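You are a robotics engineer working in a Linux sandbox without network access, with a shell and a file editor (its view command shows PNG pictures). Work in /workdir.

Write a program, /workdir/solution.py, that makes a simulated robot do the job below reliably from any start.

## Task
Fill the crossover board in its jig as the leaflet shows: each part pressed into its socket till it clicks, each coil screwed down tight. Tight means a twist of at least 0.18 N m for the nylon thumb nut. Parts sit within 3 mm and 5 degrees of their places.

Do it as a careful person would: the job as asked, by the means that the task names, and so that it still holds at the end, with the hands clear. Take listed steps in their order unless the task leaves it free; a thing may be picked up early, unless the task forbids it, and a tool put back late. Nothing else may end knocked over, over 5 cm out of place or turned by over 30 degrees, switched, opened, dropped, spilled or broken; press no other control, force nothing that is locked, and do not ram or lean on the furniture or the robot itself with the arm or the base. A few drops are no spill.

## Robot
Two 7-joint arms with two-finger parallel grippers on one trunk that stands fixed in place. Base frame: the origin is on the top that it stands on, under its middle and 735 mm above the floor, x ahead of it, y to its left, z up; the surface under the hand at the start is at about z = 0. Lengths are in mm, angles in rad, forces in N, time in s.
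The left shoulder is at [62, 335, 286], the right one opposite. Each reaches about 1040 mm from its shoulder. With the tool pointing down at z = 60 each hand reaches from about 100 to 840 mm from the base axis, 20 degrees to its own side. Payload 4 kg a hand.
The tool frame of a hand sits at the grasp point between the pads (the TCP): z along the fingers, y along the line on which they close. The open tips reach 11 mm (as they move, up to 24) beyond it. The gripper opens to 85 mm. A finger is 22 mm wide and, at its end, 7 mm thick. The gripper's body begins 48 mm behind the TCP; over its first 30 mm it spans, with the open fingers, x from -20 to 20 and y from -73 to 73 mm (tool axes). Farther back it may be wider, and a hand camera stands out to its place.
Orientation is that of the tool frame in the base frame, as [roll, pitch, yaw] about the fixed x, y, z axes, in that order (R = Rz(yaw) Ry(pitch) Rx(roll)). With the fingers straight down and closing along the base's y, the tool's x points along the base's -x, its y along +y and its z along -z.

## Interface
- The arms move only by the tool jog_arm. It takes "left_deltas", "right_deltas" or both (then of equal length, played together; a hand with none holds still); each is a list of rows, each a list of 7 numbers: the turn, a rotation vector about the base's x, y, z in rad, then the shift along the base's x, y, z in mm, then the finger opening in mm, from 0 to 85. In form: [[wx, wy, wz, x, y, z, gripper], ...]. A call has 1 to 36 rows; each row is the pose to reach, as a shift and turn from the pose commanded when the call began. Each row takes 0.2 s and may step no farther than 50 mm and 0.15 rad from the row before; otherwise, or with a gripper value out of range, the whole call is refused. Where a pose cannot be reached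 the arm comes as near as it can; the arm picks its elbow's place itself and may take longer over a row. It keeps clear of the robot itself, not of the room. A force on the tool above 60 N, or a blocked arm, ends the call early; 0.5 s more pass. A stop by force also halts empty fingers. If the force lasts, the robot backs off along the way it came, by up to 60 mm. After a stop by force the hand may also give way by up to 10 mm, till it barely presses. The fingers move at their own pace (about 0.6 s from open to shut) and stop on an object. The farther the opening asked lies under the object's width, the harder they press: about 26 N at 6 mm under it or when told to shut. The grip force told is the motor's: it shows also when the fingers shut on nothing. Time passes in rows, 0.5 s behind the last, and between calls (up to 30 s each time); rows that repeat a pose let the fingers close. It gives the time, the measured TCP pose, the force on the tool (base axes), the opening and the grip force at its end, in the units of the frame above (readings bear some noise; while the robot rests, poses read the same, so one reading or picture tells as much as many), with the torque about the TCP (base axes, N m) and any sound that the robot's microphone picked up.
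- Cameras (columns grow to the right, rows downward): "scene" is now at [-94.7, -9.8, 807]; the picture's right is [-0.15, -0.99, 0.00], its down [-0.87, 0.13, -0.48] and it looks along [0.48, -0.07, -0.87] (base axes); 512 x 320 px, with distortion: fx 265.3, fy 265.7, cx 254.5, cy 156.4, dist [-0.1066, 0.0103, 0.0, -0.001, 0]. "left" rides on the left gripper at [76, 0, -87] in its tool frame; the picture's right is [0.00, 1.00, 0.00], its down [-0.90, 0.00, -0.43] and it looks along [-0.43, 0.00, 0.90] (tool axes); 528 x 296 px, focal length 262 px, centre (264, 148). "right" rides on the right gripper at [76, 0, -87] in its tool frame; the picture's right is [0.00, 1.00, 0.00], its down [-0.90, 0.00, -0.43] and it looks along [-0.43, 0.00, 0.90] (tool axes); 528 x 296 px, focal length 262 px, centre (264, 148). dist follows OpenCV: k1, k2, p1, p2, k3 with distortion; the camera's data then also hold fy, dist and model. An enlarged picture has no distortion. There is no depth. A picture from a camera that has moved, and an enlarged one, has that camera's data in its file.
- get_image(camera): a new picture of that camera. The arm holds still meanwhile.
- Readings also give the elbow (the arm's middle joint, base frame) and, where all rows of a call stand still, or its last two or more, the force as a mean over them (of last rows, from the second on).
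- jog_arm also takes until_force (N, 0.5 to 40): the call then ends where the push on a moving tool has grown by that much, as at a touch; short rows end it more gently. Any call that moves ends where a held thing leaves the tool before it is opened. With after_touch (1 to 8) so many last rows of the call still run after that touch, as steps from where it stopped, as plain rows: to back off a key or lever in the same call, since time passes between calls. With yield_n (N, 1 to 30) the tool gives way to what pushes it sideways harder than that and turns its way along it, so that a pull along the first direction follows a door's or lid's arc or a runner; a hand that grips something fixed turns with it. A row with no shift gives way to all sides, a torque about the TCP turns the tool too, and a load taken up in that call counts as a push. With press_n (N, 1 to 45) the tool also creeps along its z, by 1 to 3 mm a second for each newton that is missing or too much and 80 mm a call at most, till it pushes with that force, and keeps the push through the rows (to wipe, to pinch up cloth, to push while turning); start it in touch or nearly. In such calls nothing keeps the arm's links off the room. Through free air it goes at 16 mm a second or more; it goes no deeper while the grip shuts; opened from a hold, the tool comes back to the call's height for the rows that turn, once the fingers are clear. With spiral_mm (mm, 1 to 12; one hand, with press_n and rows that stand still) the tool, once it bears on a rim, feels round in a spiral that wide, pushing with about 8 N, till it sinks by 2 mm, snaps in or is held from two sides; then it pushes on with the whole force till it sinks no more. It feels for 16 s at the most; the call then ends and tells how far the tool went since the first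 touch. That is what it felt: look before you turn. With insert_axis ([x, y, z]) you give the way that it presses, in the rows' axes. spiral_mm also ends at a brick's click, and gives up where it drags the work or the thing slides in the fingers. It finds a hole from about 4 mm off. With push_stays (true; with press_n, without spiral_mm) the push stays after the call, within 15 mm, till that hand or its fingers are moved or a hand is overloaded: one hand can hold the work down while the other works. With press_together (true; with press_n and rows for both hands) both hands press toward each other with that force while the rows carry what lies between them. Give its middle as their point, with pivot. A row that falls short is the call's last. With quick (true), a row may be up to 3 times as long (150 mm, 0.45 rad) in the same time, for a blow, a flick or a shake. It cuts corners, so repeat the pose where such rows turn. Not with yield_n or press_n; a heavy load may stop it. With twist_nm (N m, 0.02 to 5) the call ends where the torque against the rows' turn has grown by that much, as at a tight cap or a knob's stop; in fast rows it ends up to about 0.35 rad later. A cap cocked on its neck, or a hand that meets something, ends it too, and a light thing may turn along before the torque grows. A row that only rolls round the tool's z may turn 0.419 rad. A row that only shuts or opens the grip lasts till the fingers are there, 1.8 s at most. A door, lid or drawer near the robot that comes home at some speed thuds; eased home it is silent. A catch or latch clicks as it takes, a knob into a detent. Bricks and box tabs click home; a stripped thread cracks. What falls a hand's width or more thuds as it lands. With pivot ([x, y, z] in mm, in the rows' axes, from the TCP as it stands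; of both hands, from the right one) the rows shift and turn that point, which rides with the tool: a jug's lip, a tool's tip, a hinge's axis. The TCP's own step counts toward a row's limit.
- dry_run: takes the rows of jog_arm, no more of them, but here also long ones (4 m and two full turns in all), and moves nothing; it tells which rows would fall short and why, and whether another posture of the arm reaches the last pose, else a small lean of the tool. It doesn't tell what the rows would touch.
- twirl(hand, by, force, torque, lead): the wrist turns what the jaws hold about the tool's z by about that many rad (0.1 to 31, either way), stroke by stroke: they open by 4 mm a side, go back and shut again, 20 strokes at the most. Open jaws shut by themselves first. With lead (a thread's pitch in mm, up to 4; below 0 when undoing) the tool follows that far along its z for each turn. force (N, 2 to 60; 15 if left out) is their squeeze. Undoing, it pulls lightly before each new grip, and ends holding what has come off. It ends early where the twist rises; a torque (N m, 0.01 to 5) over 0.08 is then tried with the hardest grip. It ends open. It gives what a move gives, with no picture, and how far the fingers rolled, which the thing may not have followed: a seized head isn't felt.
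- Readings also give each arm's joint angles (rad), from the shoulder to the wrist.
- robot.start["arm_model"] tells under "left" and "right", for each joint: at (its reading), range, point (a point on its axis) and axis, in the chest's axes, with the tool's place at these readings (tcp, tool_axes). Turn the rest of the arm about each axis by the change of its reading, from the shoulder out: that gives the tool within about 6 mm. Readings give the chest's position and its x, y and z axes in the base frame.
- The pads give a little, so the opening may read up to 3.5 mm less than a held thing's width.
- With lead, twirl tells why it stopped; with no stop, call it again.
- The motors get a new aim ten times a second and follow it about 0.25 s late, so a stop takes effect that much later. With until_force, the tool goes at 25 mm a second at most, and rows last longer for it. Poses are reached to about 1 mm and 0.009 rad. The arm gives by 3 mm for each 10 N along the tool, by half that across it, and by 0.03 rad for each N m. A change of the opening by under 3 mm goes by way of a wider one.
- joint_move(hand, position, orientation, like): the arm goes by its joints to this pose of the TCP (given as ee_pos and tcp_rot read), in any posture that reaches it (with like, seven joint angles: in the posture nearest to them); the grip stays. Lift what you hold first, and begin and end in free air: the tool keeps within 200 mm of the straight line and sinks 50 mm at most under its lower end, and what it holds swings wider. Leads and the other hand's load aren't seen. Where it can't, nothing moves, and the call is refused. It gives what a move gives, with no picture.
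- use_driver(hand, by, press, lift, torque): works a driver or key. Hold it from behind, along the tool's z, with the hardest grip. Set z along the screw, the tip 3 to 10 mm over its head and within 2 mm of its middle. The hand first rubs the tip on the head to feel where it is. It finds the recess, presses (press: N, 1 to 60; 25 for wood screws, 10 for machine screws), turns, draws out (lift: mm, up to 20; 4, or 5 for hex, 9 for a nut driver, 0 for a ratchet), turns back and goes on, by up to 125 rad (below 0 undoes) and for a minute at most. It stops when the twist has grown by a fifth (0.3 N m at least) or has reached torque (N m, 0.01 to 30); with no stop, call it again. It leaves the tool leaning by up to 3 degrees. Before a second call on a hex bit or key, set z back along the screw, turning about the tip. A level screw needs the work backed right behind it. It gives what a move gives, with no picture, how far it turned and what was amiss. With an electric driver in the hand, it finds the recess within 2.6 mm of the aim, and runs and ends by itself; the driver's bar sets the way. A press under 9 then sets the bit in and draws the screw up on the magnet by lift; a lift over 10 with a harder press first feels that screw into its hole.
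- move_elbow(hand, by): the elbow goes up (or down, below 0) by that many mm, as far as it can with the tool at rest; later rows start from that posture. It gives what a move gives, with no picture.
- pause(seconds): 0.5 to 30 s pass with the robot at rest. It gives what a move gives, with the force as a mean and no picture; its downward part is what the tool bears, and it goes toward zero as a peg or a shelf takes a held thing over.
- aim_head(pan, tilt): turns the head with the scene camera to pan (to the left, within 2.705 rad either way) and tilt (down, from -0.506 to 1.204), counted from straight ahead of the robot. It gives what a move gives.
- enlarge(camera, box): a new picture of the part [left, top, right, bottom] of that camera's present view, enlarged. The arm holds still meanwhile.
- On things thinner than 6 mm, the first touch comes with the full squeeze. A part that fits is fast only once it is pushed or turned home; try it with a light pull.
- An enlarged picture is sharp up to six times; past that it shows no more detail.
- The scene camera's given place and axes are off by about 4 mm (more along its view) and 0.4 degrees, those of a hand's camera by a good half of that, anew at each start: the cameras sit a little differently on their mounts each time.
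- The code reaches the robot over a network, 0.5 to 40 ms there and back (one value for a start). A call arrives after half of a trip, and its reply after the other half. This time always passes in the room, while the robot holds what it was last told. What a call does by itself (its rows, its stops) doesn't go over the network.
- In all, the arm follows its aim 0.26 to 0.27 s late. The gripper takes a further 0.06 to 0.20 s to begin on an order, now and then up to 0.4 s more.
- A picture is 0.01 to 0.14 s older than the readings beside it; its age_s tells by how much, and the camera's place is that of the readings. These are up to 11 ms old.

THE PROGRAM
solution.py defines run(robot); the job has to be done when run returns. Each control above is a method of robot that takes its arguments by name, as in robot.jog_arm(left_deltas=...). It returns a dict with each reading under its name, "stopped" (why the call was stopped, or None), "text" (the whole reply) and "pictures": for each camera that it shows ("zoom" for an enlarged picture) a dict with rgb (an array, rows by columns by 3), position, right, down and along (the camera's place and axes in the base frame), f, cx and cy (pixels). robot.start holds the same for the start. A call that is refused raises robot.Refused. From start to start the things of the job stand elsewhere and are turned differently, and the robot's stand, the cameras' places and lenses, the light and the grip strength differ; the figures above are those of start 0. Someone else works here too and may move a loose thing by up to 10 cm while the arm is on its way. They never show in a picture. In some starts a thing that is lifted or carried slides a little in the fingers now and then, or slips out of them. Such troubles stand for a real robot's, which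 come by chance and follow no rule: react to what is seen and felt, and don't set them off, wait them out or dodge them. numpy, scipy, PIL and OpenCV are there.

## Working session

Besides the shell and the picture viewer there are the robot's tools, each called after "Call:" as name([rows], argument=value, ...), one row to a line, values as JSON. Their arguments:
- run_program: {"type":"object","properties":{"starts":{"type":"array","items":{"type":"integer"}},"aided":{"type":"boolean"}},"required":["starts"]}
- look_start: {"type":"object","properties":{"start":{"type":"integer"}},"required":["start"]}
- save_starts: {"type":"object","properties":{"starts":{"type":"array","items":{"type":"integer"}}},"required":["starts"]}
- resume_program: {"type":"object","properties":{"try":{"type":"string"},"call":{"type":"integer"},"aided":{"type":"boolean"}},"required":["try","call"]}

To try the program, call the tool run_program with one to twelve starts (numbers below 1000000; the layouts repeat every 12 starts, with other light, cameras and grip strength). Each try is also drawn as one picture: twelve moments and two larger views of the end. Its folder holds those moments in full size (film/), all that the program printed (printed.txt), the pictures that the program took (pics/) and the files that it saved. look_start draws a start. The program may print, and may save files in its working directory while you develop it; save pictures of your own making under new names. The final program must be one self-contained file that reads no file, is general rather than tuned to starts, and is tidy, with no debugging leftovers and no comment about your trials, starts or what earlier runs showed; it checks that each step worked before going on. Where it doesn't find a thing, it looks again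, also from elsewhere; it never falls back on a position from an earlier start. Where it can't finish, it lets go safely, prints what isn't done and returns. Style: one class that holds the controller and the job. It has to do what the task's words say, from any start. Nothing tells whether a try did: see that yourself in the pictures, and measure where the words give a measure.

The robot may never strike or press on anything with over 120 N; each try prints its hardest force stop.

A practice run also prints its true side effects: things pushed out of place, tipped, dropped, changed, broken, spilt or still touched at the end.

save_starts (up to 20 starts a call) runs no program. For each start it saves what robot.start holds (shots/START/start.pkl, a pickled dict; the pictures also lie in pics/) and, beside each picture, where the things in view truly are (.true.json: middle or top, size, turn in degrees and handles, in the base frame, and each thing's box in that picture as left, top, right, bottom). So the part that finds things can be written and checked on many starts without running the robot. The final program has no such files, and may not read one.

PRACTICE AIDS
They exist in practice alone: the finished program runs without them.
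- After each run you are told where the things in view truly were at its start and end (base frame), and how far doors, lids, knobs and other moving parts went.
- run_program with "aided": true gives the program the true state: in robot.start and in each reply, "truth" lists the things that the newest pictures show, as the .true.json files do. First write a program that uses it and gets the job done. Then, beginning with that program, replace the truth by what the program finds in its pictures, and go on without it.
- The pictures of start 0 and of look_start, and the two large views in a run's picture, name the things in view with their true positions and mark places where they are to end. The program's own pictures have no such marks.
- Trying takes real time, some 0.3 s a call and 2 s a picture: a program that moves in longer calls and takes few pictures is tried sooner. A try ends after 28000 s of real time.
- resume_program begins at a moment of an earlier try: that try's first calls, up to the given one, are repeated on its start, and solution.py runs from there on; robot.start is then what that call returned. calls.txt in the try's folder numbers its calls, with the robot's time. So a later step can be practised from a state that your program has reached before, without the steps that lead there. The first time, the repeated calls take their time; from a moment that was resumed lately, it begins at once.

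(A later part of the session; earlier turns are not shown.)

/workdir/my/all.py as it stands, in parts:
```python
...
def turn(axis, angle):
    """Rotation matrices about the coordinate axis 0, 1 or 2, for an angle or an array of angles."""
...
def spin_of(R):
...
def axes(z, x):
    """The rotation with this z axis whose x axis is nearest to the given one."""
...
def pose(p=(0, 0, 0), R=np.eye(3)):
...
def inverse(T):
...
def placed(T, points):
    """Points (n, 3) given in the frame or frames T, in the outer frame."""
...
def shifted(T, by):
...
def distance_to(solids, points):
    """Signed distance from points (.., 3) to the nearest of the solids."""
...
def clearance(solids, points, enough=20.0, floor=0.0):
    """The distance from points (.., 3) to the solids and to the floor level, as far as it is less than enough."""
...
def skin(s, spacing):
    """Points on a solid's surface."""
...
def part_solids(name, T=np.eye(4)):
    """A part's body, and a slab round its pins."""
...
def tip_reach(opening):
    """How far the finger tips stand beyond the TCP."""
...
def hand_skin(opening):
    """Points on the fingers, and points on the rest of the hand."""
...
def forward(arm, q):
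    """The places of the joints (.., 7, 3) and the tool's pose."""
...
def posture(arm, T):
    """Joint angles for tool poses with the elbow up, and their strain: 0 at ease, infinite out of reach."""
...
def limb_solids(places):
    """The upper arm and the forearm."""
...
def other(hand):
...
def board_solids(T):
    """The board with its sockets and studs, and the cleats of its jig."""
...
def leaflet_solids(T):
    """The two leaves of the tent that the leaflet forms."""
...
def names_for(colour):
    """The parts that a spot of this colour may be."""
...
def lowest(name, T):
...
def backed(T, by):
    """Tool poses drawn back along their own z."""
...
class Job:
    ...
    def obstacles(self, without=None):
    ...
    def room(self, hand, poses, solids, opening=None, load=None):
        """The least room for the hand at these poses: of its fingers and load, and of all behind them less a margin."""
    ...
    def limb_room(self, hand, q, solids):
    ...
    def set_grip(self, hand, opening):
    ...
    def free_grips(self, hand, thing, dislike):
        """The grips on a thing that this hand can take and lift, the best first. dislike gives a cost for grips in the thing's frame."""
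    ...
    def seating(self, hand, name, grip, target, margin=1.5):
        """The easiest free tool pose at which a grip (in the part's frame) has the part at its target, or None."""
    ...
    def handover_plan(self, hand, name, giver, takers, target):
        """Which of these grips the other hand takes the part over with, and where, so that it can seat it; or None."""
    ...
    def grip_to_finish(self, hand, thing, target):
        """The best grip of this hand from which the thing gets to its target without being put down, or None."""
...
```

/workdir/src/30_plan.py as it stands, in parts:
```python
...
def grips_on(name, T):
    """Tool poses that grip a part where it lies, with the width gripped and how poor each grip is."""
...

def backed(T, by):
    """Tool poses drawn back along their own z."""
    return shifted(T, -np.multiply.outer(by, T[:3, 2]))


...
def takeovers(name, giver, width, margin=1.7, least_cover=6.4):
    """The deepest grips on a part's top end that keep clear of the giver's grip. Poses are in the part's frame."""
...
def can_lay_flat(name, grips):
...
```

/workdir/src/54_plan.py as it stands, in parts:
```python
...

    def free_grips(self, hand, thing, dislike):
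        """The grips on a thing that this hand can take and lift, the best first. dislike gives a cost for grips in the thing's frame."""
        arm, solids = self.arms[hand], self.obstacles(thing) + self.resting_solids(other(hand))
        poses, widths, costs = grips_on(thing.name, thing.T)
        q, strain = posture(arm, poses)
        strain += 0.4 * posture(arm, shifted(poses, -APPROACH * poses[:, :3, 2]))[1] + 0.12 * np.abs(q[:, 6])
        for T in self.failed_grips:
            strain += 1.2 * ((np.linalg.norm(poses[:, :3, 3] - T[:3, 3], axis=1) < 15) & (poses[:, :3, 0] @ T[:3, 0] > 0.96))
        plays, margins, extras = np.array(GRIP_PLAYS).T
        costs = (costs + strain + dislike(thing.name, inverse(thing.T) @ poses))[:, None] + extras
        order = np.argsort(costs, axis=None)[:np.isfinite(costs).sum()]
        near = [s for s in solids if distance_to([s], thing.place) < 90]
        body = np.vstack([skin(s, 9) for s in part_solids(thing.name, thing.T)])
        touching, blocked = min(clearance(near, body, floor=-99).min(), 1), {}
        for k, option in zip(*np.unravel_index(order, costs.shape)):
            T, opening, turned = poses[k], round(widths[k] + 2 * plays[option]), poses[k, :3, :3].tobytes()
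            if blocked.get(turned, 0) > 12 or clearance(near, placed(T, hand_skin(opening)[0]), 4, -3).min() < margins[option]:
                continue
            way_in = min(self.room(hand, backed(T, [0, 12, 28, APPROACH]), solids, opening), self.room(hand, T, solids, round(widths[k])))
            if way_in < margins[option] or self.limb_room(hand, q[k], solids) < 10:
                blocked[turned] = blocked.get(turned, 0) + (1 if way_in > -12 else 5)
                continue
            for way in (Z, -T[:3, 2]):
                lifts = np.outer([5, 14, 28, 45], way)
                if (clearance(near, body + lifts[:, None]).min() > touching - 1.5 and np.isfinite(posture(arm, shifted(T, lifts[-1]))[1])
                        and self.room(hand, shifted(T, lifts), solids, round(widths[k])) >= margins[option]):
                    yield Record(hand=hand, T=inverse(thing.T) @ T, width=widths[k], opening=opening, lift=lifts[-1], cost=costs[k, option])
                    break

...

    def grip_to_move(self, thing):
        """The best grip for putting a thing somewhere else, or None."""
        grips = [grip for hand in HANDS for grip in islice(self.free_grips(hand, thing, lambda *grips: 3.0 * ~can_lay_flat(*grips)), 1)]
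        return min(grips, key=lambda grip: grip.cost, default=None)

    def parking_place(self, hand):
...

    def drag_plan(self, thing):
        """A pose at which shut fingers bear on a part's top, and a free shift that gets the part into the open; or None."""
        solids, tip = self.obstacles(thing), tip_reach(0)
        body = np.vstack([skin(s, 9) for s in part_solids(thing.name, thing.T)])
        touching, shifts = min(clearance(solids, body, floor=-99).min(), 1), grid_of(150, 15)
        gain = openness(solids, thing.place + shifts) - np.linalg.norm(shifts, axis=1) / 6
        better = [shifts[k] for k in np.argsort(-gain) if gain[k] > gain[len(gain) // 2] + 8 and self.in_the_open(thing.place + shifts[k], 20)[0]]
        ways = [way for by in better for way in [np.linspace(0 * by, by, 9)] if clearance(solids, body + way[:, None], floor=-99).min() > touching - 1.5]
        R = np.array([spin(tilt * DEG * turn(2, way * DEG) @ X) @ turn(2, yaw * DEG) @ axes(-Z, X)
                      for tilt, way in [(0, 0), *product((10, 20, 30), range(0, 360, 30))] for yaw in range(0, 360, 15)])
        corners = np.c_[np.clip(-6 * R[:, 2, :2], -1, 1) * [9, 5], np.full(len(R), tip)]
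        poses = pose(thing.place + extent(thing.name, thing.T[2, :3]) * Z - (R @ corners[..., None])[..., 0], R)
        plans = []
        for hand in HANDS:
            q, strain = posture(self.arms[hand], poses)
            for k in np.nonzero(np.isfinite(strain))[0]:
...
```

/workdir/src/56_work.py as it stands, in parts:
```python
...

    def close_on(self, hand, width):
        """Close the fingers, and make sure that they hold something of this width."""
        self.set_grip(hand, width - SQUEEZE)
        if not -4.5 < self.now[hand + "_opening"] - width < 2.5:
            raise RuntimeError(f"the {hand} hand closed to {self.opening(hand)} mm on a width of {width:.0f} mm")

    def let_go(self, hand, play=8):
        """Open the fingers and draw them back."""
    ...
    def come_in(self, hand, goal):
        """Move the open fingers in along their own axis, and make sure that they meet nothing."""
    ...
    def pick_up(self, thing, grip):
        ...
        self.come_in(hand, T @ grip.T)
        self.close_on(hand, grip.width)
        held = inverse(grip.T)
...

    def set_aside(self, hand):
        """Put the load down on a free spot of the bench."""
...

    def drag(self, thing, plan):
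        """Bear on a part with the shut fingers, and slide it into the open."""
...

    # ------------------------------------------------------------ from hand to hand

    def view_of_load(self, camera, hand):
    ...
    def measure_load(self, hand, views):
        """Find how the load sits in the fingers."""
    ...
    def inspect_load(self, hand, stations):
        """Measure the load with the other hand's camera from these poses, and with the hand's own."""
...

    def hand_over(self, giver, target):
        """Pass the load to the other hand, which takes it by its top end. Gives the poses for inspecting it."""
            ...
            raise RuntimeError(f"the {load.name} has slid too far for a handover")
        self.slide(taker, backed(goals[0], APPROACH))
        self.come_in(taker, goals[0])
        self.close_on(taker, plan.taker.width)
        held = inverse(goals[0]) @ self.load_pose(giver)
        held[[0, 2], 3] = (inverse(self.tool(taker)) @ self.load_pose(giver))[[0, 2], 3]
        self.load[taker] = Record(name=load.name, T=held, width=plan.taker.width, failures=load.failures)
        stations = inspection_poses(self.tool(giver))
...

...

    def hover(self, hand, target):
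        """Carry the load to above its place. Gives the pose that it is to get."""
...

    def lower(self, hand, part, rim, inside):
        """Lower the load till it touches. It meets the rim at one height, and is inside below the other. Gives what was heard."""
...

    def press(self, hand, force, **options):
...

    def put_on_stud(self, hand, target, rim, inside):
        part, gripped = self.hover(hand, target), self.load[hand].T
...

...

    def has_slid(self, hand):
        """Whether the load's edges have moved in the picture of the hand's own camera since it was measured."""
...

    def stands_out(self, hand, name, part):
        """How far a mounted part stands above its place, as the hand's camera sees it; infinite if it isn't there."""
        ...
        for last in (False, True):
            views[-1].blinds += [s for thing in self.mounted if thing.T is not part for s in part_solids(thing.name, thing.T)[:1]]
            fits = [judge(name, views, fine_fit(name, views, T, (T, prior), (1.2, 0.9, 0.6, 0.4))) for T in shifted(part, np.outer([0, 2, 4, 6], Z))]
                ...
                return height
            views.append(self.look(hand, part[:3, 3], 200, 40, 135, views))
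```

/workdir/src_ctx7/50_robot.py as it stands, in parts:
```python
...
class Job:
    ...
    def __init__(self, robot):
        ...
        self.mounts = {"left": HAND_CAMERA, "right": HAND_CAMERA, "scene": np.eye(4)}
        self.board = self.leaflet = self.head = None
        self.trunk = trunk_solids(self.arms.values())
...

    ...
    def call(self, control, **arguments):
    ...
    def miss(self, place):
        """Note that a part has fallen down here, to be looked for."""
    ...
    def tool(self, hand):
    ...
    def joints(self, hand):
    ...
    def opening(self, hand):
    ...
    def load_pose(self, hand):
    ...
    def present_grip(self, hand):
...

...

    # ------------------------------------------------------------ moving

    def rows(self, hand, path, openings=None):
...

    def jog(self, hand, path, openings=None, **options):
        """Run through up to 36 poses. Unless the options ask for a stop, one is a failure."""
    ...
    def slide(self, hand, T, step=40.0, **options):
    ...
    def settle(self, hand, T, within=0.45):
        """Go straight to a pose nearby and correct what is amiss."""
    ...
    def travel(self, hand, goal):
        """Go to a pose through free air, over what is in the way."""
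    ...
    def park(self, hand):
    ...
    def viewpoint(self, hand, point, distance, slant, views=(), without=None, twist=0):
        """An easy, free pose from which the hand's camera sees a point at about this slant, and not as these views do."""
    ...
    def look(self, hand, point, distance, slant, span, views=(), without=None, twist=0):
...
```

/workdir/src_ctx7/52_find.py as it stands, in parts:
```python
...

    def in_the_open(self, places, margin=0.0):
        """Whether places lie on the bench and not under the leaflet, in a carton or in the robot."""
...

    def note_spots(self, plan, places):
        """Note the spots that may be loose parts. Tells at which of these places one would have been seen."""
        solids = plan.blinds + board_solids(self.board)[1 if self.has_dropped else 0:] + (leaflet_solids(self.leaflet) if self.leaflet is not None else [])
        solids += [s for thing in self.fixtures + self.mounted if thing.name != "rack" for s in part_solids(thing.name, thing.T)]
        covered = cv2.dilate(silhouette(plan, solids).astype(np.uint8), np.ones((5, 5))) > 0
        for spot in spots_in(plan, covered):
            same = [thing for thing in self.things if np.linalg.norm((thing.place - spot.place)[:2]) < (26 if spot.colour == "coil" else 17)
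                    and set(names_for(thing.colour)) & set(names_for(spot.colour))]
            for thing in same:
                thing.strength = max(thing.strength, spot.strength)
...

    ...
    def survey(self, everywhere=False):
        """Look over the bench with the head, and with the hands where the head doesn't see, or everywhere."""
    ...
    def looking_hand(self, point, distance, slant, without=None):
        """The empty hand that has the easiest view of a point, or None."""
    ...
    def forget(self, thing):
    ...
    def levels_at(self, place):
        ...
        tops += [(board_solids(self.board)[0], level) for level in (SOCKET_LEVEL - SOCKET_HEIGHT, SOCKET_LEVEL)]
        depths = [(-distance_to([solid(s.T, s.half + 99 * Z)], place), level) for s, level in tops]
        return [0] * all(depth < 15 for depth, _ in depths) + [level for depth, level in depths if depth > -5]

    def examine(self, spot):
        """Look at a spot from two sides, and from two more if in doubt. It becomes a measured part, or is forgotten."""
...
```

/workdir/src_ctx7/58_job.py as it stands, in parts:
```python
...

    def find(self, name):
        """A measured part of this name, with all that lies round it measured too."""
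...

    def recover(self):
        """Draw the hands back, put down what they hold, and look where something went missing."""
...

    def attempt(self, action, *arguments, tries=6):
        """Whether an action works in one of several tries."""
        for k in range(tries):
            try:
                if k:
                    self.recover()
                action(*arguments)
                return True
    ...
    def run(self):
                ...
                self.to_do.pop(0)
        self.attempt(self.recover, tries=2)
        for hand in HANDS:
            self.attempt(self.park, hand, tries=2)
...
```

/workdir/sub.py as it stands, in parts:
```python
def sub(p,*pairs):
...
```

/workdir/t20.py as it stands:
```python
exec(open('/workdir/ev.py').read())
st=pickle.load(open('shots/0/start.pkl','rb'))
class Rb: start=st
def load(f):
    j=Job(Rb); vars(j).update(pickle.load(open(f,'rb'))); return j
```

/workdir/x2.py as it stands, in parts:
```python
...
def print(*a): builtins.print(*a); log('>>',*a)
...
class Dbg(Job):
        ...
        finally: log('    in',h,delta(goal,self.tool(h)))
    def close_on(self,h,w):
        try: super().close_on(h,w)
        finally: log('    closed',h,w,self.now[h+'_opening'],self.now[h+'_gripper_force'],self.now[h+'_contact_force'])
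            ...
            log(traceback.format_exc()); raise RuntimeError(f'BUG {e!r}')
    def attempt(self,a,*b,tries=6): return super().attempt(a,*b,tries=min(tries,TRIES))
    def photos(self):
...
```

```bash
cd /workdir; cat > t43.py <<'E'
exec(open('/workdir/t35.py').read())
import time
def cases():
    j=load('runs/022_start51/state0991.pkl'); yield j,[t for t in j.things if t.name=='fuse'][0]
    j=load('runs/022_start49/state1012.pkl'); t=[t for t in j.things if t.name=='blue capacitor' and t.place[0]>540][0]; yield j,t
    j=load('runs/022_start49/state1012.pkl'); t=[t for t in j.things if t.name=='blue capacitor' and t.place[0]>540][0]
    t.T=pose((584.7,53.5,10),axes(X,-Y)); t.place=t.T[:3,3]; yield j,t
if __name__=='__main__':
  for self,thing in cases():
    solids=self.obstacles(thing); body=np.vstack([skin(s,5) for s in part_solids(thing.name,thing.T)])
    print(thing.name,[ (f.name,f.T[:3,3].round()) for f in self.fixtures], self.leaflet[:3,3].round())
    print(' grips',[(h,[ (round(g.cost,1),g.opening-g.width) for g in islice(self.free_grips(h,thing,lambda *g:0),2)]) for h in HANDS])
    res=[]
    for yaw,tilt,roll in product(range(0,360,10),range(-60,61,6),(0,-12,12)):
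        R=turn(2,yaw*DEG)@turn(1,tilt*DEG)@turn(0,roll*DEG)@axes(-Z,X)
        loc=(body-thing.place)@R; w=np.ptp(loc[:,1]); op=round(w+6)
        if op>80: continue
        T0=pose(thing.place+R[:,1]*(loc[:,1].max()+loc[:,1].min())/2,R)
        st=[posture(self.arms[h],T0) for h in HANDS]
        if not any(np.isfinite(s[1]) for s in st): continue
        for aside in (-8,0,8):
            T=shifted(T0,aside*R[:,0]); low=placed(T,hand_skin(op)[0])[:,2].min()
            T=backed(T,(max(2,thing.place[2]-5)-low)/-R[2,2])
            for h,(q,s) in zip(HANDS,st):
                if np.isfinite(s) and self.limb_room(h,q,solids)>10:
                    f,b=hand_skin(op); P=backed(T,[0,25,APPROACH])
                    res.append((round(min(clearance(solids,placed(P,f),floor=-9).min(),clearance(solids,placed(P,b),26).min()-6),1),h,yaw,tilt,roll,aside,op,round(float(s),1)))
    res.sort(reverse=True)
    for r in (lambda x:True,lambda x:x[4]==0): print('  ',[x for x in res if r(x)][:6])
E
OMP_NUM_THREADS=1 python t43.py | sed 's/np.float64//g'
```

```text
fuse [('carton', array([ 545., -555.,   40.])), ('carton', array([545., 219.,  40.])), ('rack', array([182.,  93.,   6.])), ('rack', array([ 219., -465.,    6.]))] [ 536. -137.    0.]
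 grips [('left', []), ('right', [])]
   [((11.0), 'right', 350, -18, 12, -8, 34, 0.6), ((11.0), 'right', 350, -24, 12, -8, 34, 0.7), ((11.0), 'right', 350, -24, 0, -8, 34, 1.9), ((11.0), 'right', 350, -30, 12, -8, 34, 1.1), ((11.0), 'right', 350, -36, 12, 0, 34, 1.7), ((11.0), 'right', 350, -36, 12, -8, 34, 1.7)]
   [((11.0), 'right', 350, -24, 0, -8, 34, 1.9), ((11.0), 'right', 210, 42, 0, 8, 28, 0.1), ((11.0), 'right', 210, 36, 0, 8, 28, 0.2), ((11.0), 'right', 200, 36, 0, 8, 31, 0.4), ((11.0), 'right', 200, 30, 0, 8, 31, 0.5), ((11.0), 'right', 200, 24, 0, 8, 31, 0.7)]
blue capacitor [('carton', array([ 594., -554.,   40.])), ('carton', array([594., 219.,  40.])), ('rack', array([270., 125.,   6.])), ('rack', array([ 264., -508.,    6.]))] [ 603. -191.    0.]
 grips [('left', []), ('right', [])]
   [((0.9), 'right', 260, 12, 12, 8, 47, 0.6), ((0.9), 'right', 80, -12, -12, -8, 47, 0.1), ((0.9), 'left', 260, 12, 12, 8, 47, 0.0), ((0.9), 'left', 80, -12, -12, -8, 47, 0.1), ((-1.5), 'right', 90, -6, -12, -8, 48, 0.0), ((-1.5), 'left', 90, -6, -12, -8, 48, 0.2)]
   [((-4.2), 'right', 90, 0, 0, -8, 48, 0.0), ((-4.2), 'left', 90, 0, 0, -8, 48, 0.0), ((-4.9), 'right', 80, -6, 0, -8, 47, 0.0), ((-4.9), 'left', 80, -6, 0, -8, 47, 0.0), ((-5.4), 'right', 80, -12, 0, 0, 47, 0.0), ((-5.4), 'left', 80, -12, 0, 0, 47, 0.0)]
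blue capacitor [('carton', array([ 594., -554.,   40.])), ('carton', array([594., 219.,  40.])), ('rack', array([270., 125.,   6.])), ('rack', array([ 264., -508.,    6.]))] [ 603. -191.    0.]
 grips [('left', []), ('right', [])]
   [((3.8), 'right', 260, -12, 12, 8, 48, 0.4), ((3.8), 'left', 260, -12, 12, 8, 48, 0.2), ((2.6), 'right', 260, -6, 12, 8, 48, 0.5), ((2.6), 'left', 260, -6, 12, 8, 48, 0.2), ((2.3), 'right', 250, -6, 12, 8, 48, 1.0), ((2.3), 'left', 250, -6, 12, 8, 48, 0.1)]
   [((-2.5), 'right', 80, 12, 0, 0, 48, 0.1), ((-2.5), 'left', 80, 12, 0, 0, 48, 0.0), ((-3.0), 'right', 90, 12, 0, 0, 46, 0.0), ((-3.0), 'left', 90, 12, 0, 0, 46, 0.0), ((-3.7), 'right', 90, 12, 0, 8, 46, 0.0), ((-3.7), 'left', 90, 12, 0, 8, 46, 0.0)]
```

```bash
cd /workdir; for s in 41 43 45 47 50; do echo == $s; grep -m1 "INSTALL large" runs/022_start$s/log.txt | cut -c1-80; grep -E "scan|Trouble|examine.*\[0, 13|examine.*\[13" runs/022_start$s/log.txt | cut -c1-260 | tail -n +3 | head -16; done
```

```text
== 41
81 #72 real127 INSTALL large coil [372. -82.  26.]
>> Trouble at 176 s: the left hand closed to 37 mm on a width of 46 mm.
  182 scan [399. 332.  10.] [('coil', [329.0, 370.0]), ('coil', [413.0, 75.0]), ('coil', [575.0, 362.0]), ('coil', [184.0, 55.0]), ('white', [316.0, 207.0]), ('grey', [491.0, 251.0])]
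>> Trouble at 227 s: the medium coil slipped out of the left hand.
  230 scan [335. 375.   0.] [('coil', [327.0, 390.0]), ('coil', [124.0, 108.0]), ('coil', [436.0, 143.0]), ('white', [318.0, 224.0]), ('white', [253.0, 259.0]), ('grey', [218.0, 243.0]), ('grey', [516.0, 357.0])]
>> Trouble at 261 s: the medium coil slipped out of the left hand.
  273 scan [ 372. -169.    0.] [('coil', [374.0, -162.0]), ('coil', [84.0, -259.0]), ('white', [317.0, -430.0]), ('white', [248.0, -369.0]), ('grey', [293.0, -50.0]), ('grey', [294.0, -280.0]), ('grey', [427.0, -124.0]), ('grey', [230.0, -336.0]), ('grey', [29
  282 examine coil [ 374. -162.   20.] [13.8, 20.8] ['medium coil q0.65 s42 c1.00 w65 [ 372.2 -169.9   23.8] up[0. 0. 1.]']
>> Trouble at 317 s: the medium coil slipped out of the left hand.
>> Trouble at 1401 s: the yellow capacitor isn't where it was.
  1405 scan [ 152. -159.   15.] [('coil', [24.0, 93.0]), ('grey', [256.0, -280.0]), ('grey', [256.0, -191.0]), ('grey', [294.0, -100.0]), ('grey', [256.0, -242.0]), ('grey', [295.0, -215.0]), ('grey', [280.0, -306.0])]
  1410 scan [ 372. -169.    0.] [('coil', [373.0, -162.0]), ('grey', [280.0, -10.0])]
  2190 examine grey [ 256. -280.   10.] [13.8, 20.8] []
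  2202 examine grey [ 256. -242.   10.] [13.8, 20.8] []
== 43
88 #74 real136 INSTALL large coil [372. -82.  26.]
>> Trouble at 1840 s: the right hand can't bring the blue capacitor to its place.
>> Trouble at 1840 s: there is no free spot for the blue capacitor.
>> Trouble at 1840 s: there is no free spot for the blue capacitor.
>> Trouble at 1840 s: there is no free spot for the blue capacitor.
>> Trouble at 1873 s: the blue capacitor slipped out of the right hand.
  1875 scan [ 223. -696.    0.] [('blue', [287.0, -619.0])]
== 45
84 #73 real131 INSTALL large coil [ 322. -132.   26.]
>> Trouble at 105 s: the large coil isn't where it was.
  109 scan [380. 238.  12.] [('coil', [383.0, 329.0]), ('coil', [521.0, 319.0]), ('grey', [349.0, 137.0]), ('grey', [155.0, 261.0]), ('grey', [216.0, 168.0]), ('grey', [420.0, 352.0])]
>> Trouble at 459 s: jog_arm was refused: row 1 steps farther than a row can; nothing moved.
>> Trouble at 525 s: the thumb nut doesn't find its way in.
>> Trouble at 576 s: the left hand doesn't reach its pose.
>> Trouble at 658 s: the thumb nut doesn't find its way in.
>> Trouble at 705 s: the thumb nut slipped out of the left hand.
  707 scan [222. 696.   0.] []
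>> Trouble at 845 s: jog_arm was refused: row 1 steps farther than a row can; nothing moved.
  1008 scan [ 218. -627.   10.] [('grey', [202.0, -391.0])]
  1012 scan [ 350. -697.   10.] [('grey', [296.0, -585.0]), ('grey', [152.0, -569.0])]
  1048 examine grey [ 358. -254.   10.] [0, 13.8, 20.8] []
  1064 examine grey [ 357. -278.   10.] [0, 13.8, 20.8] []
  1169 examine grey [ 232. -357.   10.] [0, 13.8, 20.8] []
  1194 scan [ 144. -533.   10.] []
  1204 scan [191. 156.  10.] [('coil', [327.0, -16.0]), ('grey', [168.0, -11.0]), ('grey', [-6.0, 90.0]), ('grey', [140.0, -27.0])]
== 47
83 #69 real121 INSTALL large coil [ 372. -132.   26.]
>> Trouble at 558 s: jog_arm was refused: row 1 steps farther than a row can; nothing moved.
>> Trouble at 624 s: the thumb nut doesn't find its way in.
>> Trouble at 680 s: the left hand doesn't reach its pose.
>> Trouble at 747 s: the thumb nut doesn't find its way in.
  851 scan [ 223. -626.   10.] [('grey', [361.0, -537.0])]
  855 scan [ 367. -700.   10.] [('coil', [183.0, -427.0]), ('grey', [221.0, -545.0])]
  932 scan [195. 110.  10.] [('grey', [200.0, 73.0])]
  940 scan [ 210. -624.   10.] [('white', [246.0, -583.0]), ('white', [252.0, -462.0])]
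  944 scan [ 387. -633.   10.] [('coil', [208.0, -363.0]), ('grey', [225.0, -581.0])]
  950 scan [ 101. -180.   10.] [('coil', [74.0, -265.0]), ('grey', [-6.0, -307.0])]
  955 scan [ 70. 191.  10.] [('coil', [365.0, 22.0]), ('grey', [197.0, 15.0]), ('grey', [174.0, 67.0]), ('grey', [298.0, 198.0])]
  962 scan [436. -50.  10.] [('grey', [425.0, -168.0]), ('grey', [446.0, -167.0])]
  970 scan [  14. -496.   10.] []
  976 scan [ 457. -368.   10.] [('white', [335.0, -557.0]), ('white', [248.0, -558.0]), ('white', [250.0, -394.0]), ('white', [337.0, -392.0]), ('white', [333.0, -451.0]), ('white', [249.0, -422.0]), ('white', [311.0, -559.0]), ('grey', [221.0, -390.0])]
>> Trouble at 1291 s: the left hand met something 9 mm before its grip.
>> Trouble at 1739 s: the red capacitor has slid too far for a handover.
== 50
81 #72 real124 INSTALL large coil [372. -32.  26.]
>> Trouble at 1369 s: the yellow capacitor has slid too far for a handover.
>> Trouble at 1604 s: the blue capacitor can't be handed over.
```

```bash
cd /workdir; rm -rf src_ctx8; cp -r src src_ctx8; cat > ed1.py <<'E'
from sub import sub
import re
def cut(path,start,end):
    s=open(path).read(); a=s.index(start); b=s.index(end,a) if end else len(s); open(path,'w').write(s[:a]+s[b:])
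def swap(path,start,end,new):
    s=open(path).read(); a=s.index(start); b=s.index(end,a) if end else len(s); open(path,'w').write(s[:a]+new+s[b:])
if __name__=='__main__':
  # rough grips instead of drag
  cut('src/54_plan.py','\n    def drag_plan',None)
  cut('src/56_work.py','    def drag(self','    # ------------------------------------------------------------ from hand')
  sub('src/30_plan.py',('def backed(T, by):','''def rough_grips_on(name, T):
    """Like grips_on, but closing in any direction: the part has to turn between the fingers, and sits there anyhow."""
    choices = np.array(list(product(range(0, 360, 10), range(-48, 49, 12), (0, 11, -11, 20, -20), (0, 7, -7), (1.5, 5))))
    yaw, tilt, roll, aside, height = choices.T
    R = turn(2, yaw * DEG) @ turn(1, tilt * DEG) @ turn(0, roll * DEG) @ axes(-Z, X)
    points = np.vstack([skin(s, 4) for s in part_solids(name, pose(R=T[:3, :3]))]) @ R
    across, beside, along = np.moveaxis(points, -1, 0)
    width, middle = np.ptp(beside, axis=1), (beside.max(1) + beside.min(1)) / 2
    corner = 11 * np.abs(R[:, 2, 0]) + (width / 2 + 9) * np.abs(R[:, 2, 1])
    depth = (max(lowest(name, T), 0) + height + corner - T[2, 3] - aside * R[:, 2, 0] - middle * R[:, 2, 1]) / R[:, 2, 2]
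    between = (np.abs(across - aside[:, None]) < 9) & (along < depth[:, None] - 3)
    missed = [np.where(between, side * (middle[:, None] - beside), np.inf).min(1) + width / 2 for side in (1, -1)]
    good = (np.maximum(*missed) < 9) & (between.mean(1) > 0.25) & (width < 72)
    poses = pose(T[:3, 3] + (R @ np.c_[aside, middle, depth - tip_reach(np.minimum(width, 85))][..., None])[..., 0], R)
    costs = np.abs(roll) / 12 + np.abs(tilt) / 60 + np.abs(aside) / 14 + width / 12 - 3 * between.mean(1)
    return poses[good], width[good], costs[good]


def backed(T, by):'''))
  sub('src/54_plan.py',
   ('def free_grips(self, hand, thing, dislike):','def free_grips(self, hand, thing, dislike, source=grips_on):'),
   ('poses, widths, costs = grips_on(thing.name, thing.T)','poses, widths, costs = source(thing.name, thing.T)'),
   ('yield Record(hand=hand, T=inverse(thing.T) @ T, width=widths[k], opening=opening, lift=lifts[-1], cost=costs[k, option])',
    'yield Record(hand=hand, T=inverse(thing.T) @ T, width=widths[k], opening=opening, lift=lifts[-1], cost=costs[k, option],\n'
    '                                 least=widths[k] if source is grips_on else 2 * KINDS[thing.name].half.min())'),
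   ('''        grips = [grip for hand in HANDS for grip in islice(self.free_grips(hand, thing, lambda *grips: 3.0 * ~can_lay_flat(*grips)), 1)]
        return min(grips, key=lambda grip: grip.cost, default=None)
''','''        grips = [grip for hand in HANDS for grip in islice(self.free_grips(hand, thing, lambda *grips: 3.0 * ~can_lay_flat(*grips), source), 1)]
        return min(grips, key=lambda grip: grip.cost, default=None)
'''),
   ('def grip_to_move(self, thing):','def grip_to_move(self, thing, source):'))
  sub('src/56_work.py',
   ('''    def close_on(self, hand, width):
        """Close the fingers, and make sure that they hold something of this width."""
        self.set_grip(hand, width - SQUEEZE)
        if not -4.5 < self.now[hand + "_opening"] - width < 2.5:
''','''    def close_on(self, hand, least, width):
        """Close the fingers, and make sure that what they hold is between these two widths."""
        self.set_grip(hand, least - SQUEEZE)
        if not least - 4.5 < self.now[hand + "_opening"] < width + 2.5:
'''),
   ('self.close_on(hand, grip.width)','self.close_on(hand, grip.least, grip.width)'),
   ('self.close_on(taker, plan.taker.width)','self.close_on(taker, plan.taker.width, plan.taker.width)'))
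  sub('x2.py',('''    def close_on(self,h,w):
        try: super().close_on(h,w)''','''    def close_on(self,h,l,w):
        try: super().close_on(h,l,w)'''),('TRIES=4','TRIES=8'),('def attempt(self,a,*b,tries=6)','def attempt(self,a,*b,tries=8)'))
E
python ed1.py; cat ev.py | head -8
cat > t44.py <<'E'
__name__='x'; exec(open('/workdir/t43.py').read())
for self,thing in cases():
    for h in HANDS:
        t=time.time()
        for g in islice(self.free_grips(h,thing,lambda *g:3.0*~can_lay_flat(*g),rough_grips_on),3):
            T=thing.T@g.T; print(thing.name,h,round(g.cost,1),'w',round(g.width,1),g.opening,'z',T[:3,2].round(2),'y',T[:3,1].round(2),'tips',placed(T,[(0,s*g.width/2,tip_reach(g.width)) for s in (1,-1)]).round(1).tolist(),round(self.room(h,backed(T,[0,25,55]),self.obstacles(thing),g.opening),1))
        print(h,time.time()-t)
E
OMP_NUM_THREADS=1 python t44.py
```

```text
exec(open('/workdir/off.py').read())
import sys
def unpack(d): return new_view(cv2.imdecode(d['png'],1),d['f'],d['centre'],d['T'],[solid(*b) for b in d['blinds']])
TN={'large copper coil':'large coil','medium copper coil':'medium coil','small copper coil':'small coil','ceramic resistor':'resistor','plug-in fuse':'fuse'}
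def tname(n): return 'thumb nut' if 'nut' in n else TN.get(n,n)
def truths(L):
    tr=[]
    for t in L['truth']:
left 0.0809488296508789
right 0.20781540870666504
left 0.9333701133728027
right 0.8016195297241211
blue capacitor left 4.9 w 41.8 52 z [ 0.34 -0.06 -0.94] y [-0.93  0.16 -0.34] tips [[563.3, 57.3, 4.6], [602.0, 50.5, 18.9]] 5.0
blue capacitor left 5.5 w 41.8 52 z [ 0.34 -0.06 -0.94] y [ 0.93 -0.16  0.34] tips [[602.0, 50.5, 18.9], [563.3, 57.3, 4.6]] 5.0
blue capacitor left 5.5 w 42.5 46 z [ 0.18 -0.07 -0.98] y [-0.92  0.34 -0.19] tips [[564.0, 61.0, 3.2], [603.2, 46.8, 11.3]] 1.3
left 5.979663610458374
blue capacitor right 4.3 w 41.8 52 z [ 0.34 -0.06 -0.94] y [ 0.93 -0.16  0.34] tips [[602.0, 50.5, 18.9], [563.3, 57.3, 4.6]] 5.0
blue capacitor right 5.1 w 41.8 48 z [ 0.34 -0.06 -0.94] y [ 0.93 -0.16  0.34] tips [[602.0, 50.5, 18.9], [563.3, 57.3, 4.6]] 5.0
blue capacitor right 6.3 w 41.8 46 z [ 0.34 -0.06 -0.94] y [ 0.93 -0.16  0.34] tips [[602.0, 50.5, 18.9], [563.3, 57.3, 4.6]] 5.1
right 6.38206148147583
```

```bash
cd /workdir; cat > ed2.py <<'E'
from ed1 import *
swap('src/30_plan.py','def rough_grips_on','def backed(T, by):','''def rough_grips_on(name, T):
    """Like grips_on, but closing in any direction: the part has to turn between the fingers, and sits there anyhow."""
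    choices = product(range(0, 360, 10), range(-40, 41, 10), (0, 8, -8, 15, -15), (0, 3.5, -3.5, 7, -7), (1.5, 5))
    yaw, tilt, roll, aside, height = np.array(list(choices)).T
    R = turn(2, yaw * DEG) @ turn(1, tilt * DEG) @ turn(0, roll * DEG) @ axes(-Z, X)
    points = np.vstack([skin(s, 4) for s in part_solids(name, pose(R=T[:3, :3]))])
    across, beside, along = np.moveaxis(np.float32(points) @ np.float32(R), -1, 0)
    width, middle = np.ptp(beside, axis=1), (beside.max(1) + beside.min(1)) / 2
    corner = 11 * np.abs(R[:, 2, 0]) + (width / 2 + 9) * np.abs(R[:, 2, 1])
    depth = (max(lowest(name, T), 0) + height + corner - T[2, 3] - aside * R[:, 2, 0] - middle * R[:, 2, 1]) / R[:, 2, 2]
    inset = np.minimum(11 - np.abs(across - aside[:, None]), depth[:, None] - along)
    good = (width < 72) & ((inset > 0).mean(1) > 0.2)
    for side in (1, -1):
        touched, held = (np.where(inset > least, side * beside, -99).max(1) for least in (0, 2))
        good &= touched - held < 1.5
    poses = pose(T[:3, 3] + (R @ np.c_[aside, middle, depth - tip_reach(width)][..., None])[..., 0], R)
    costs = np.abs(roll) / 12 + np.abs(tilt) / 60 + np.abs(aside) / 14 + width / 12 - 3 * (inset > 0).mean(1)
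    return poses[good], width[good], costs[good]


''')
E
python ed2.py; OMP_NUM_THREADS=1 python t44.py
```

```text
left 0.14413213729858398
fuse right 2.3 w 25.0 35 z [ 0.47  0.17 -0.87] y [-0.34  0.94 -0.  ] tips [[441.2, -530.6, 7.0], [449.7, -554.1, 7.0]] 3.9
fuse right 2.7 w 25.0 35 z [ 0.47  0.17 -0.87] y [ 0.34 -0.94  0.  ] tips [[449.7, -554.1, 7.0], [441.2, -530.6, 7.0]] 3.9
fuse right 3.1 w 25.0 31 z [ 0.47  0.17 -0.87] y [-0.34  0.94 -0.  ] tips [[441.2, -530.6, 7.0], [449.7, -554.1, 7.0]] 4.3
right 0.5148093700408936
left 4.175616264343262
right 3.9034743309020996
blue capacitor left 4.3 w 42.1 48 z [ 0.25 -0.04 -0.97] y [-0.95  0.17 -0.26] tips [[563.0, 57.3, 3.8], [603.1, 50.3, 14.7]] 2.5
blue capacitor left 4.6 w 42.1 48 z [ 0.25 -0.04 -0.97] y [-0.95  0.17 -0.26] tips [[562.4, 53.9, 3.8], [602.5, 46.8, 14.7]] 2.9
blue capacitor left 4.8 w 41.9 52 z [ 0.23 -0.21 -0.95] y [-0.96  0.12 -0.25] tips [[561.5, 49.6, 5.7], [601.8, 44.4, 16.4]] 5.3
left 16.59706473350525
blue capacitor right 4.7 w 41.9 48 z [ 0.23 -0.21 -0.95] y [ 0.96 -0.12  0.25] tips [[602.2, 47.9, 16.4], [562.0, 53.1, 5.7]] 2.0
blue capacitor right 5.1 w 41.9 48 z [ 0.23 -0.21 -0.95] y [ 0.96 -0.12  0.25] tips [[601.8, 44.4, 16.4], [561.5, 49.6, 5.7]] 2.4
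blue capacitor right 5.3 w 42.1 48 z [ 0.25 -0.04 -0.97] y [-0.95  0.17 -0.26] tips [[563.0, 57.3, 3.8], [603.1, 50.3, 14.7]] 2.5
right 16.004115343093872
```

```bash
cd /workdir; cat > ed3.py <<'E'
from ed1 import *
sub('src/30_plan.py',('skin(s, 4) for s in part_solids(name, pose(R','skin(s, KINDS[name].half.max() / 4) for s in part_solids(name, pose(R'))
swap('src/58_job.py','    def find(self, name):','    def recover(self):','''    def find(self, name, target):
        """A measured part of this name, with all round it and its target measured too. One on the board comes first."""
        for search in (self.survey, lambda: self.survey(everywhere=True), None):
            while True:
                known = [thing for thing in self.things if thing.name == name]
                thing = min(known, key=lambda thing: thing.failures - 4 * self.on_board(thing.place), default=None)
                near = self.things_near(thing.place, 65) + self.things_near(target[:3, 3], 40) if thing else []
                alike = [spot for spot in self.things if name in names_for(spot.colour) and (not thing or self.on_board(spot.place))]
                if spots := [spot for spot in near + alike if not spot.name]:
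                    self.examine(max(spots, key=lambda spot: spot.strength + (spot.colour == KINDS[name].colour)))
                elif thing:
                    return thing
                else:
                    break
            if search:
                search()
        raise LookupError(f"no {name} is to be found")

    def fetch(self, name, target):
        """Pick up a part by a grip from which it gets to its target. Gives the hand that has it."""
        for _ in range(6):
            thing = self.find(name, target)
            if self.move_one_of([stray for stray in self.things_near(target[:3, 3], 40) if stray is not thing]):
                continue
            if grips := [grip for hand in HANDS if (grip := self.grip_to_finish(hand, thing, target))]:
                grip = min(grips, key=lambda grip: grip.cost)
                self.pick_up(thing, grip)
                return grip.hand
            if not self.move_one_of(self.things_near(thing.place, 65)):
                thing.name, thing.failures = None, thing.failures + 1
                break
        raise RuntimeError(f"there is no room to grip the {name}")

    def move_one_of(self, things):
        """Move the first of these parts that can be gripped to a free spot. Tells whether there was one."""
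        for source, thing in product((grips_on, rough_grips_on), things):
            if grip := self.grip_to_move(thing, source):
                self.pick_up(thing, grip)
                self.set_aside(grip.hand)
                return True
        return False

    def install(self, name, target):
        """Mount a part, and make sure that it sits in its place."""
        mount = self.plug_in if KINDS[name].pitch else self.mount_nut if name == "thumb nut" else self.mount_coil
        hand, part = mount(name, target)
        height = self.stands_out(hand, name, part)
        if np.isinf(height):
            self.miss(part[:3, 3])
            raise RuntimeError(f"the {name} isn't in its place")
        self.mounted.append(Record(name=name, T=part))
        for thing in self.things_near(part[:3, 3], 10):
            self.forget(thing)
        if height > 2.5:
            raise LookupError(f"the {name} stands {height:.0f} mm too high")

''')
sub('src/58_job.py',('''tries=6):
        """Whether an action works in one of several tries."""
        for k in range(tries):
            try:
                if k:
                    self.recover()
''','''tries=8):
        """Whether an action works in one of several tries."""
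        for _ in range(tries):
            try:
                self.recover()
'''),('''        self.attempt(self.recover, tries=2)
''',''))
sub('src/52_find.py',('''    def in_the_open(self''','''    def on_board(self, place):
        return distance_to(board_solids(self.board)[:1], place * [1, 1, 0]) < 8

    def things_near(self, place, radius):
        """The loose parts and spots round a place, the nearest first."""
        distances = [np.linalg.norm((thing.place - place)[:2]) for thing in self.things]
        return [self.things[k] for k in np.argsort(distances) if distances[k] < radius]

    def in_the_open(self'''),
('''        solids = plan.blinds + board_solids(self.board)[1 if self.has_dropped else 0:] + (leaflet_solids(self.leaflet) if self.leaflet is not None else [])
        solids += [s for thing in self.fixtures + self.mounted if thing.name != "rack" for s in part_solids(thing.name, thing.T)]
''','''        solids = plan.blinds + board_solids(self.board)[1 if self.has_dropped else 0:] + (leaflet_solids(self.leaflet) if self.leaflet is not None else [])
        solids += [s for thing in self.fixtures + self.mounted if thing.name != "rack" and not (self.has_dropped and "coil" in thing.name)
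                   for s in part_solids(thing.name, thing.T)]
'''),
('''            same = [thing for thing in self.things if np.linalg.norm((thing.place - spot.place)[:2]) < (26 if spot.colour == "coil" else 17)
                    and set(names_for(thing.colour)) & set(names_for(spot.colour))]
''','''            same = [thing for thing in self.things_near(spot.place, 26 if spot.colour == "coil" else 17)
                    if set(names_for(thing.colour)) & set(names_for(spot.colour))]
'''),
('''        depths = [(-distance_to''','''        tops += [(part_solids(coil.name, coil.T)[0], coil.T[2, 3] + KINDS[coil.name].half[2]) for coil in self.mounted if "coil" in coil.name]
        depths = [(-distance_to'''))
sub('src/50_robot.py',('self.board = self.leaflet = self.head = None','self.board = self.leaflet = self.head = self.last_stud = None'))
swap('src/56_work.py','    def hand_over(self','        self.slide(taker, backed(goals[0], APPROACH))','''    def present(self, giver, target):
        """Hold the load out to the other hand, and measure it. Gives that hand's grip on it, as a tool pose and a width."""
        taker, load = other(giver), self.load[giver]
        for _ in range(3):
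            grip = self.present_grip(giver)
            plan = self.handover_plan(giver, load.name, grip, takeovers(load.name, grip.T, grip.width, 1.0, 5.5), target)
            if not plan:
                break
            self.park(taker)
            self.travel(giver, plan.T @ grip.T)
            self.grip[taker] = round(plan.taker.width + 8)
            self.travel(taker, plan.T @ backed(plan.taker.T, APPROACH))
            self.measure_load(giver, [self.view_of_load(camera, giver) for camera in HANDS])
            solids = self.obstacles() + limb_solids(forward(self.arms[giver], self.joints(giver))[0])
            for option in takeovers(load.name, inverse(load.T), load.width, 1.2, 4.5):
                T = self.load_pose(giver) @ option.T
                if gap(T, self.tool(taker))[1] < 0.6 and self.is_free(taker, backed(T, [0, APPROACH]), solids, self.grip[taker], 5):
                    return T, option.width
        raise RuntimeError(f"the {load.name} can't be handed over")

    def hand_over(self, giver, target):
        """Pass the load to the other hand, which takes it by its top end. Gives the poses for inspecting it."""
        taker, load, (goal, width) = other(giver), self.load[giver], self.present(giver, target)
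''')
sub('src/56_work.py',('''        self.slide(taker, backed(goals[0], APPROACH))
        self.come_in(taker, goals[0])
        self.close_on(taker, plan.taker.width, plan.taker.width)
        held = inverse(goals[0]) @''','''        self.slide(taker, backed(goal, APPROACH))
        self.come_in(taker, goal)
        self.close_on(taker, width, width)
        held = inverse(goal) @'''),('T=held, width=plan.taker.width,','T=held, width=width,'))
swap('src/56_work.py','    def put_on_stud(self','    def has_slid(self','''    def put_on_stud(self, name, target, rim, inside):
        """Fetch a coil or a nut and lower it onto its stud. Gives the hand that holds it there."""
        hand = self.fetch(name, target)
        self.last_stud, gripped = target, self.load[hand].T
        part = self.hover(hand, target)
        self.measure_load(hand, [self.view_of_load(hand, hand)])
        if gap(gripped, self.load[hand].T)[0] > 2.5:
            raise RuntimeError(f"the {name} has slid in the fingers")
        self.lower(hand, part, rim, inside)
        return hand

    def left_on_stud(self, name, target):
        """Look whether a try that failed has left the part on its stud. Gives the hand that looked, and how far the part stands out."""
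        if self.last_stud is not target:
            return None, np.inf
        hand = self.looking_hand(target[:3, 3], 200, 22)
        self.park(other(hand))
        self.travel(hand, self.viewpoint(hand, target[:3, 3], 200, 22).T)
        return hand, self.stands_out(hand, name, target)

    def mount_coil(self, name, target):
        hand, height = self.left_on_stud(name, target)
        if height > 2.5:
            hand = self.put_on_stud(name, target, 2 * KINDS[name].half[2] + STUD_EXCESS, 2.5)
            self.let_go(hand)
        return hand, target

    def mount_nut(self, name, target):
        if not any(np.linalg.norm((coil.T - target)[:2, 3]) < 5 for coil in self.mounted):
            raise LookupError("a thumb nut's coil isn't on its stud")
        width, height = 2 * KINDS[name].half[0], self.left_on_stud(name, target)[1]
        grip = Record(T=pose((tip_reach(width) - 3) * Z, axes(-Z, X)), width=width)
        if np.isinf(height):
            hand, height = self.put_on_stud(name, target, STUD_EXCESS, (STUD_EXCESS + THREAD_LENGTH) / 2), THREAD_LENGTH
            self.load[hand] = None
        else:
            hand = min(HANDS, key=lambda hand: np.linalg.norm(self.arms[hand].shoulder - target[:3, 3]))
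            self.grip[hand] = round(width + 8)
            self.come_in(hand, shifted(self.come_over(hand, name, grip, target).T, height * Z))
        self.screw_down(hand, (target @ grip.T)[:3, 3], width, height)
        self.let_go(hand, 2)
        return hand, target

    def screw_down(self, hand, end, width, height):
        """Turn a nut down in wide strokes till it is a turn or two short of its seat, and twirl it tight. The tool ends at this point."""
        middle = pose(end, axes(-Z, end - self.arms[hand].shoulder))

        def take_aim(height):
            angle = spin_of(middle[:3, :3].T @ self.tool(hand)[:3, :3])[2]
            self.set_grip(hand, width + 8)
            self.settle(hand, middle @ pose(-height * Z, turn(2, angle)))
            return angle

        angle = take_aim(height)
        while height > 1.9:
            back, on = np.linspace(angle, -STROKE / 2, 16), np.r_[np.linspace(-STROKE / 2, STROKE / 2, 12), STROKE / 2]
            heights = height - np.r_[0 * back, on - on[0]] / (2 * np.pi)
            openings = [self.grip[hand]] * len(back) + [round(width - SQUEEZE)] * (len(on) - 1) + [self.grip[hand]]
            if self.jog(hand, middle @ pose(np.outer(-heights, Z), turn(2, np.r_[back, on])), openings, twist_nm=0.15)["stopped"]:
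                break
            angle, height = on[-1], heights[-1]
        for torque in NUT_TORQUES:
            take_aim(1.5)
            report = self.call("twirl", hand=hand, by=10, lead=1.0, force=45, torque=torque)["text"]
            self.grip[hand] = self.opening(hand)
            if "rose to the torque" in report:
                return
            if "nothing" in report:
                break
        raise RuntimeError("the thumb nut doesn't get tight")

    def plug_in(self, name, target):
        giver = self.fetch(name, target)
        hand, (show, stations) = other(giver), self.hand_over(giver, target)
        for k in range(3):
            if k:
                self.travel(hand, show)
                self.travel(giver, stations[0])
            self.inspect_load(hand, stations)
            part = self.hover(hand, target)
            if not self.has_slid(hand):
                break
        heard = self.lower(hand, part, PIN_LENGTH + 1, PIN_LENGTH + 0.4)
        for force, options in ((16, {}), (16, dict(spiral_mm=3)), (30, {})):
            heard += self.press(hand, force, **options)
            if "snap" in heard or "click" in heard:
                self.let_go(hand)
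                return hand, part
        raise RuntimeError(f"the {name} doesn't click in")

''')
swap('src/56_work.py','    def hover(self','    def lower(self','''    def come_over(self, hand, name, grip, target):
        """Go to above the pose at which a grip has a part at its target. Gives that seating."""
        seat = self.seating(hand, name, grip, target, 0)
        if not seat:
            raise RuntimeError(f"the {hand} hand can't get at the {name}'s place")
        self.park(other(hand))
        self.travel(hand, shifted(seat.T, 45 * Z))
        return seat

    def hover(self, hand, target):
        """Carry the load to above its place. Gives the pose that it is to get."""
        return self.come_over(hand, self.load[hand].name, self.present_grip(hand), target).part

''')
sub('src/56_work.py',('for thing in self.mounted if thing.T is not part for s','for thing in self.mounted for s'),
('''            views.append(self.look(hand, part[:3, 3], 200, 40, 135, views))''','''            views.append(self.look(hand, part[:3, 3], 200, 40, 135, views, also=part_solids(name, part)))'''))
sub('src/50_robot.py',('''    # ------------------------------------------------------------ moving
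''','''    def is_free(self, hand, poses, solids, opening, margin):
        """Whether the hand reaches these poses, with this much room and with its arm clear."""
        q, strain = posture(self.arms[hand], poses)
        return np.isfinite(strain).all() and self.room(hand, poses, solids, opening) > margin and self.limb_room(hand, q, solids) > 10

    # ------------------------------------------------------------ moving
'''))
E
python ed3.py; grep -n "twirl" -r runs/022_start4*/log.txt | grep -o "\['.*" | sed 's/[0-9.]\+/N/g' | sort | uniq -c
```

```text
     20 ['fingers rolled: N', 'strokes: N', 'stopped: the twist at the wrist rose to the torque asked for']
      5 ['fingers rolled: N', 'strokes: N']
```

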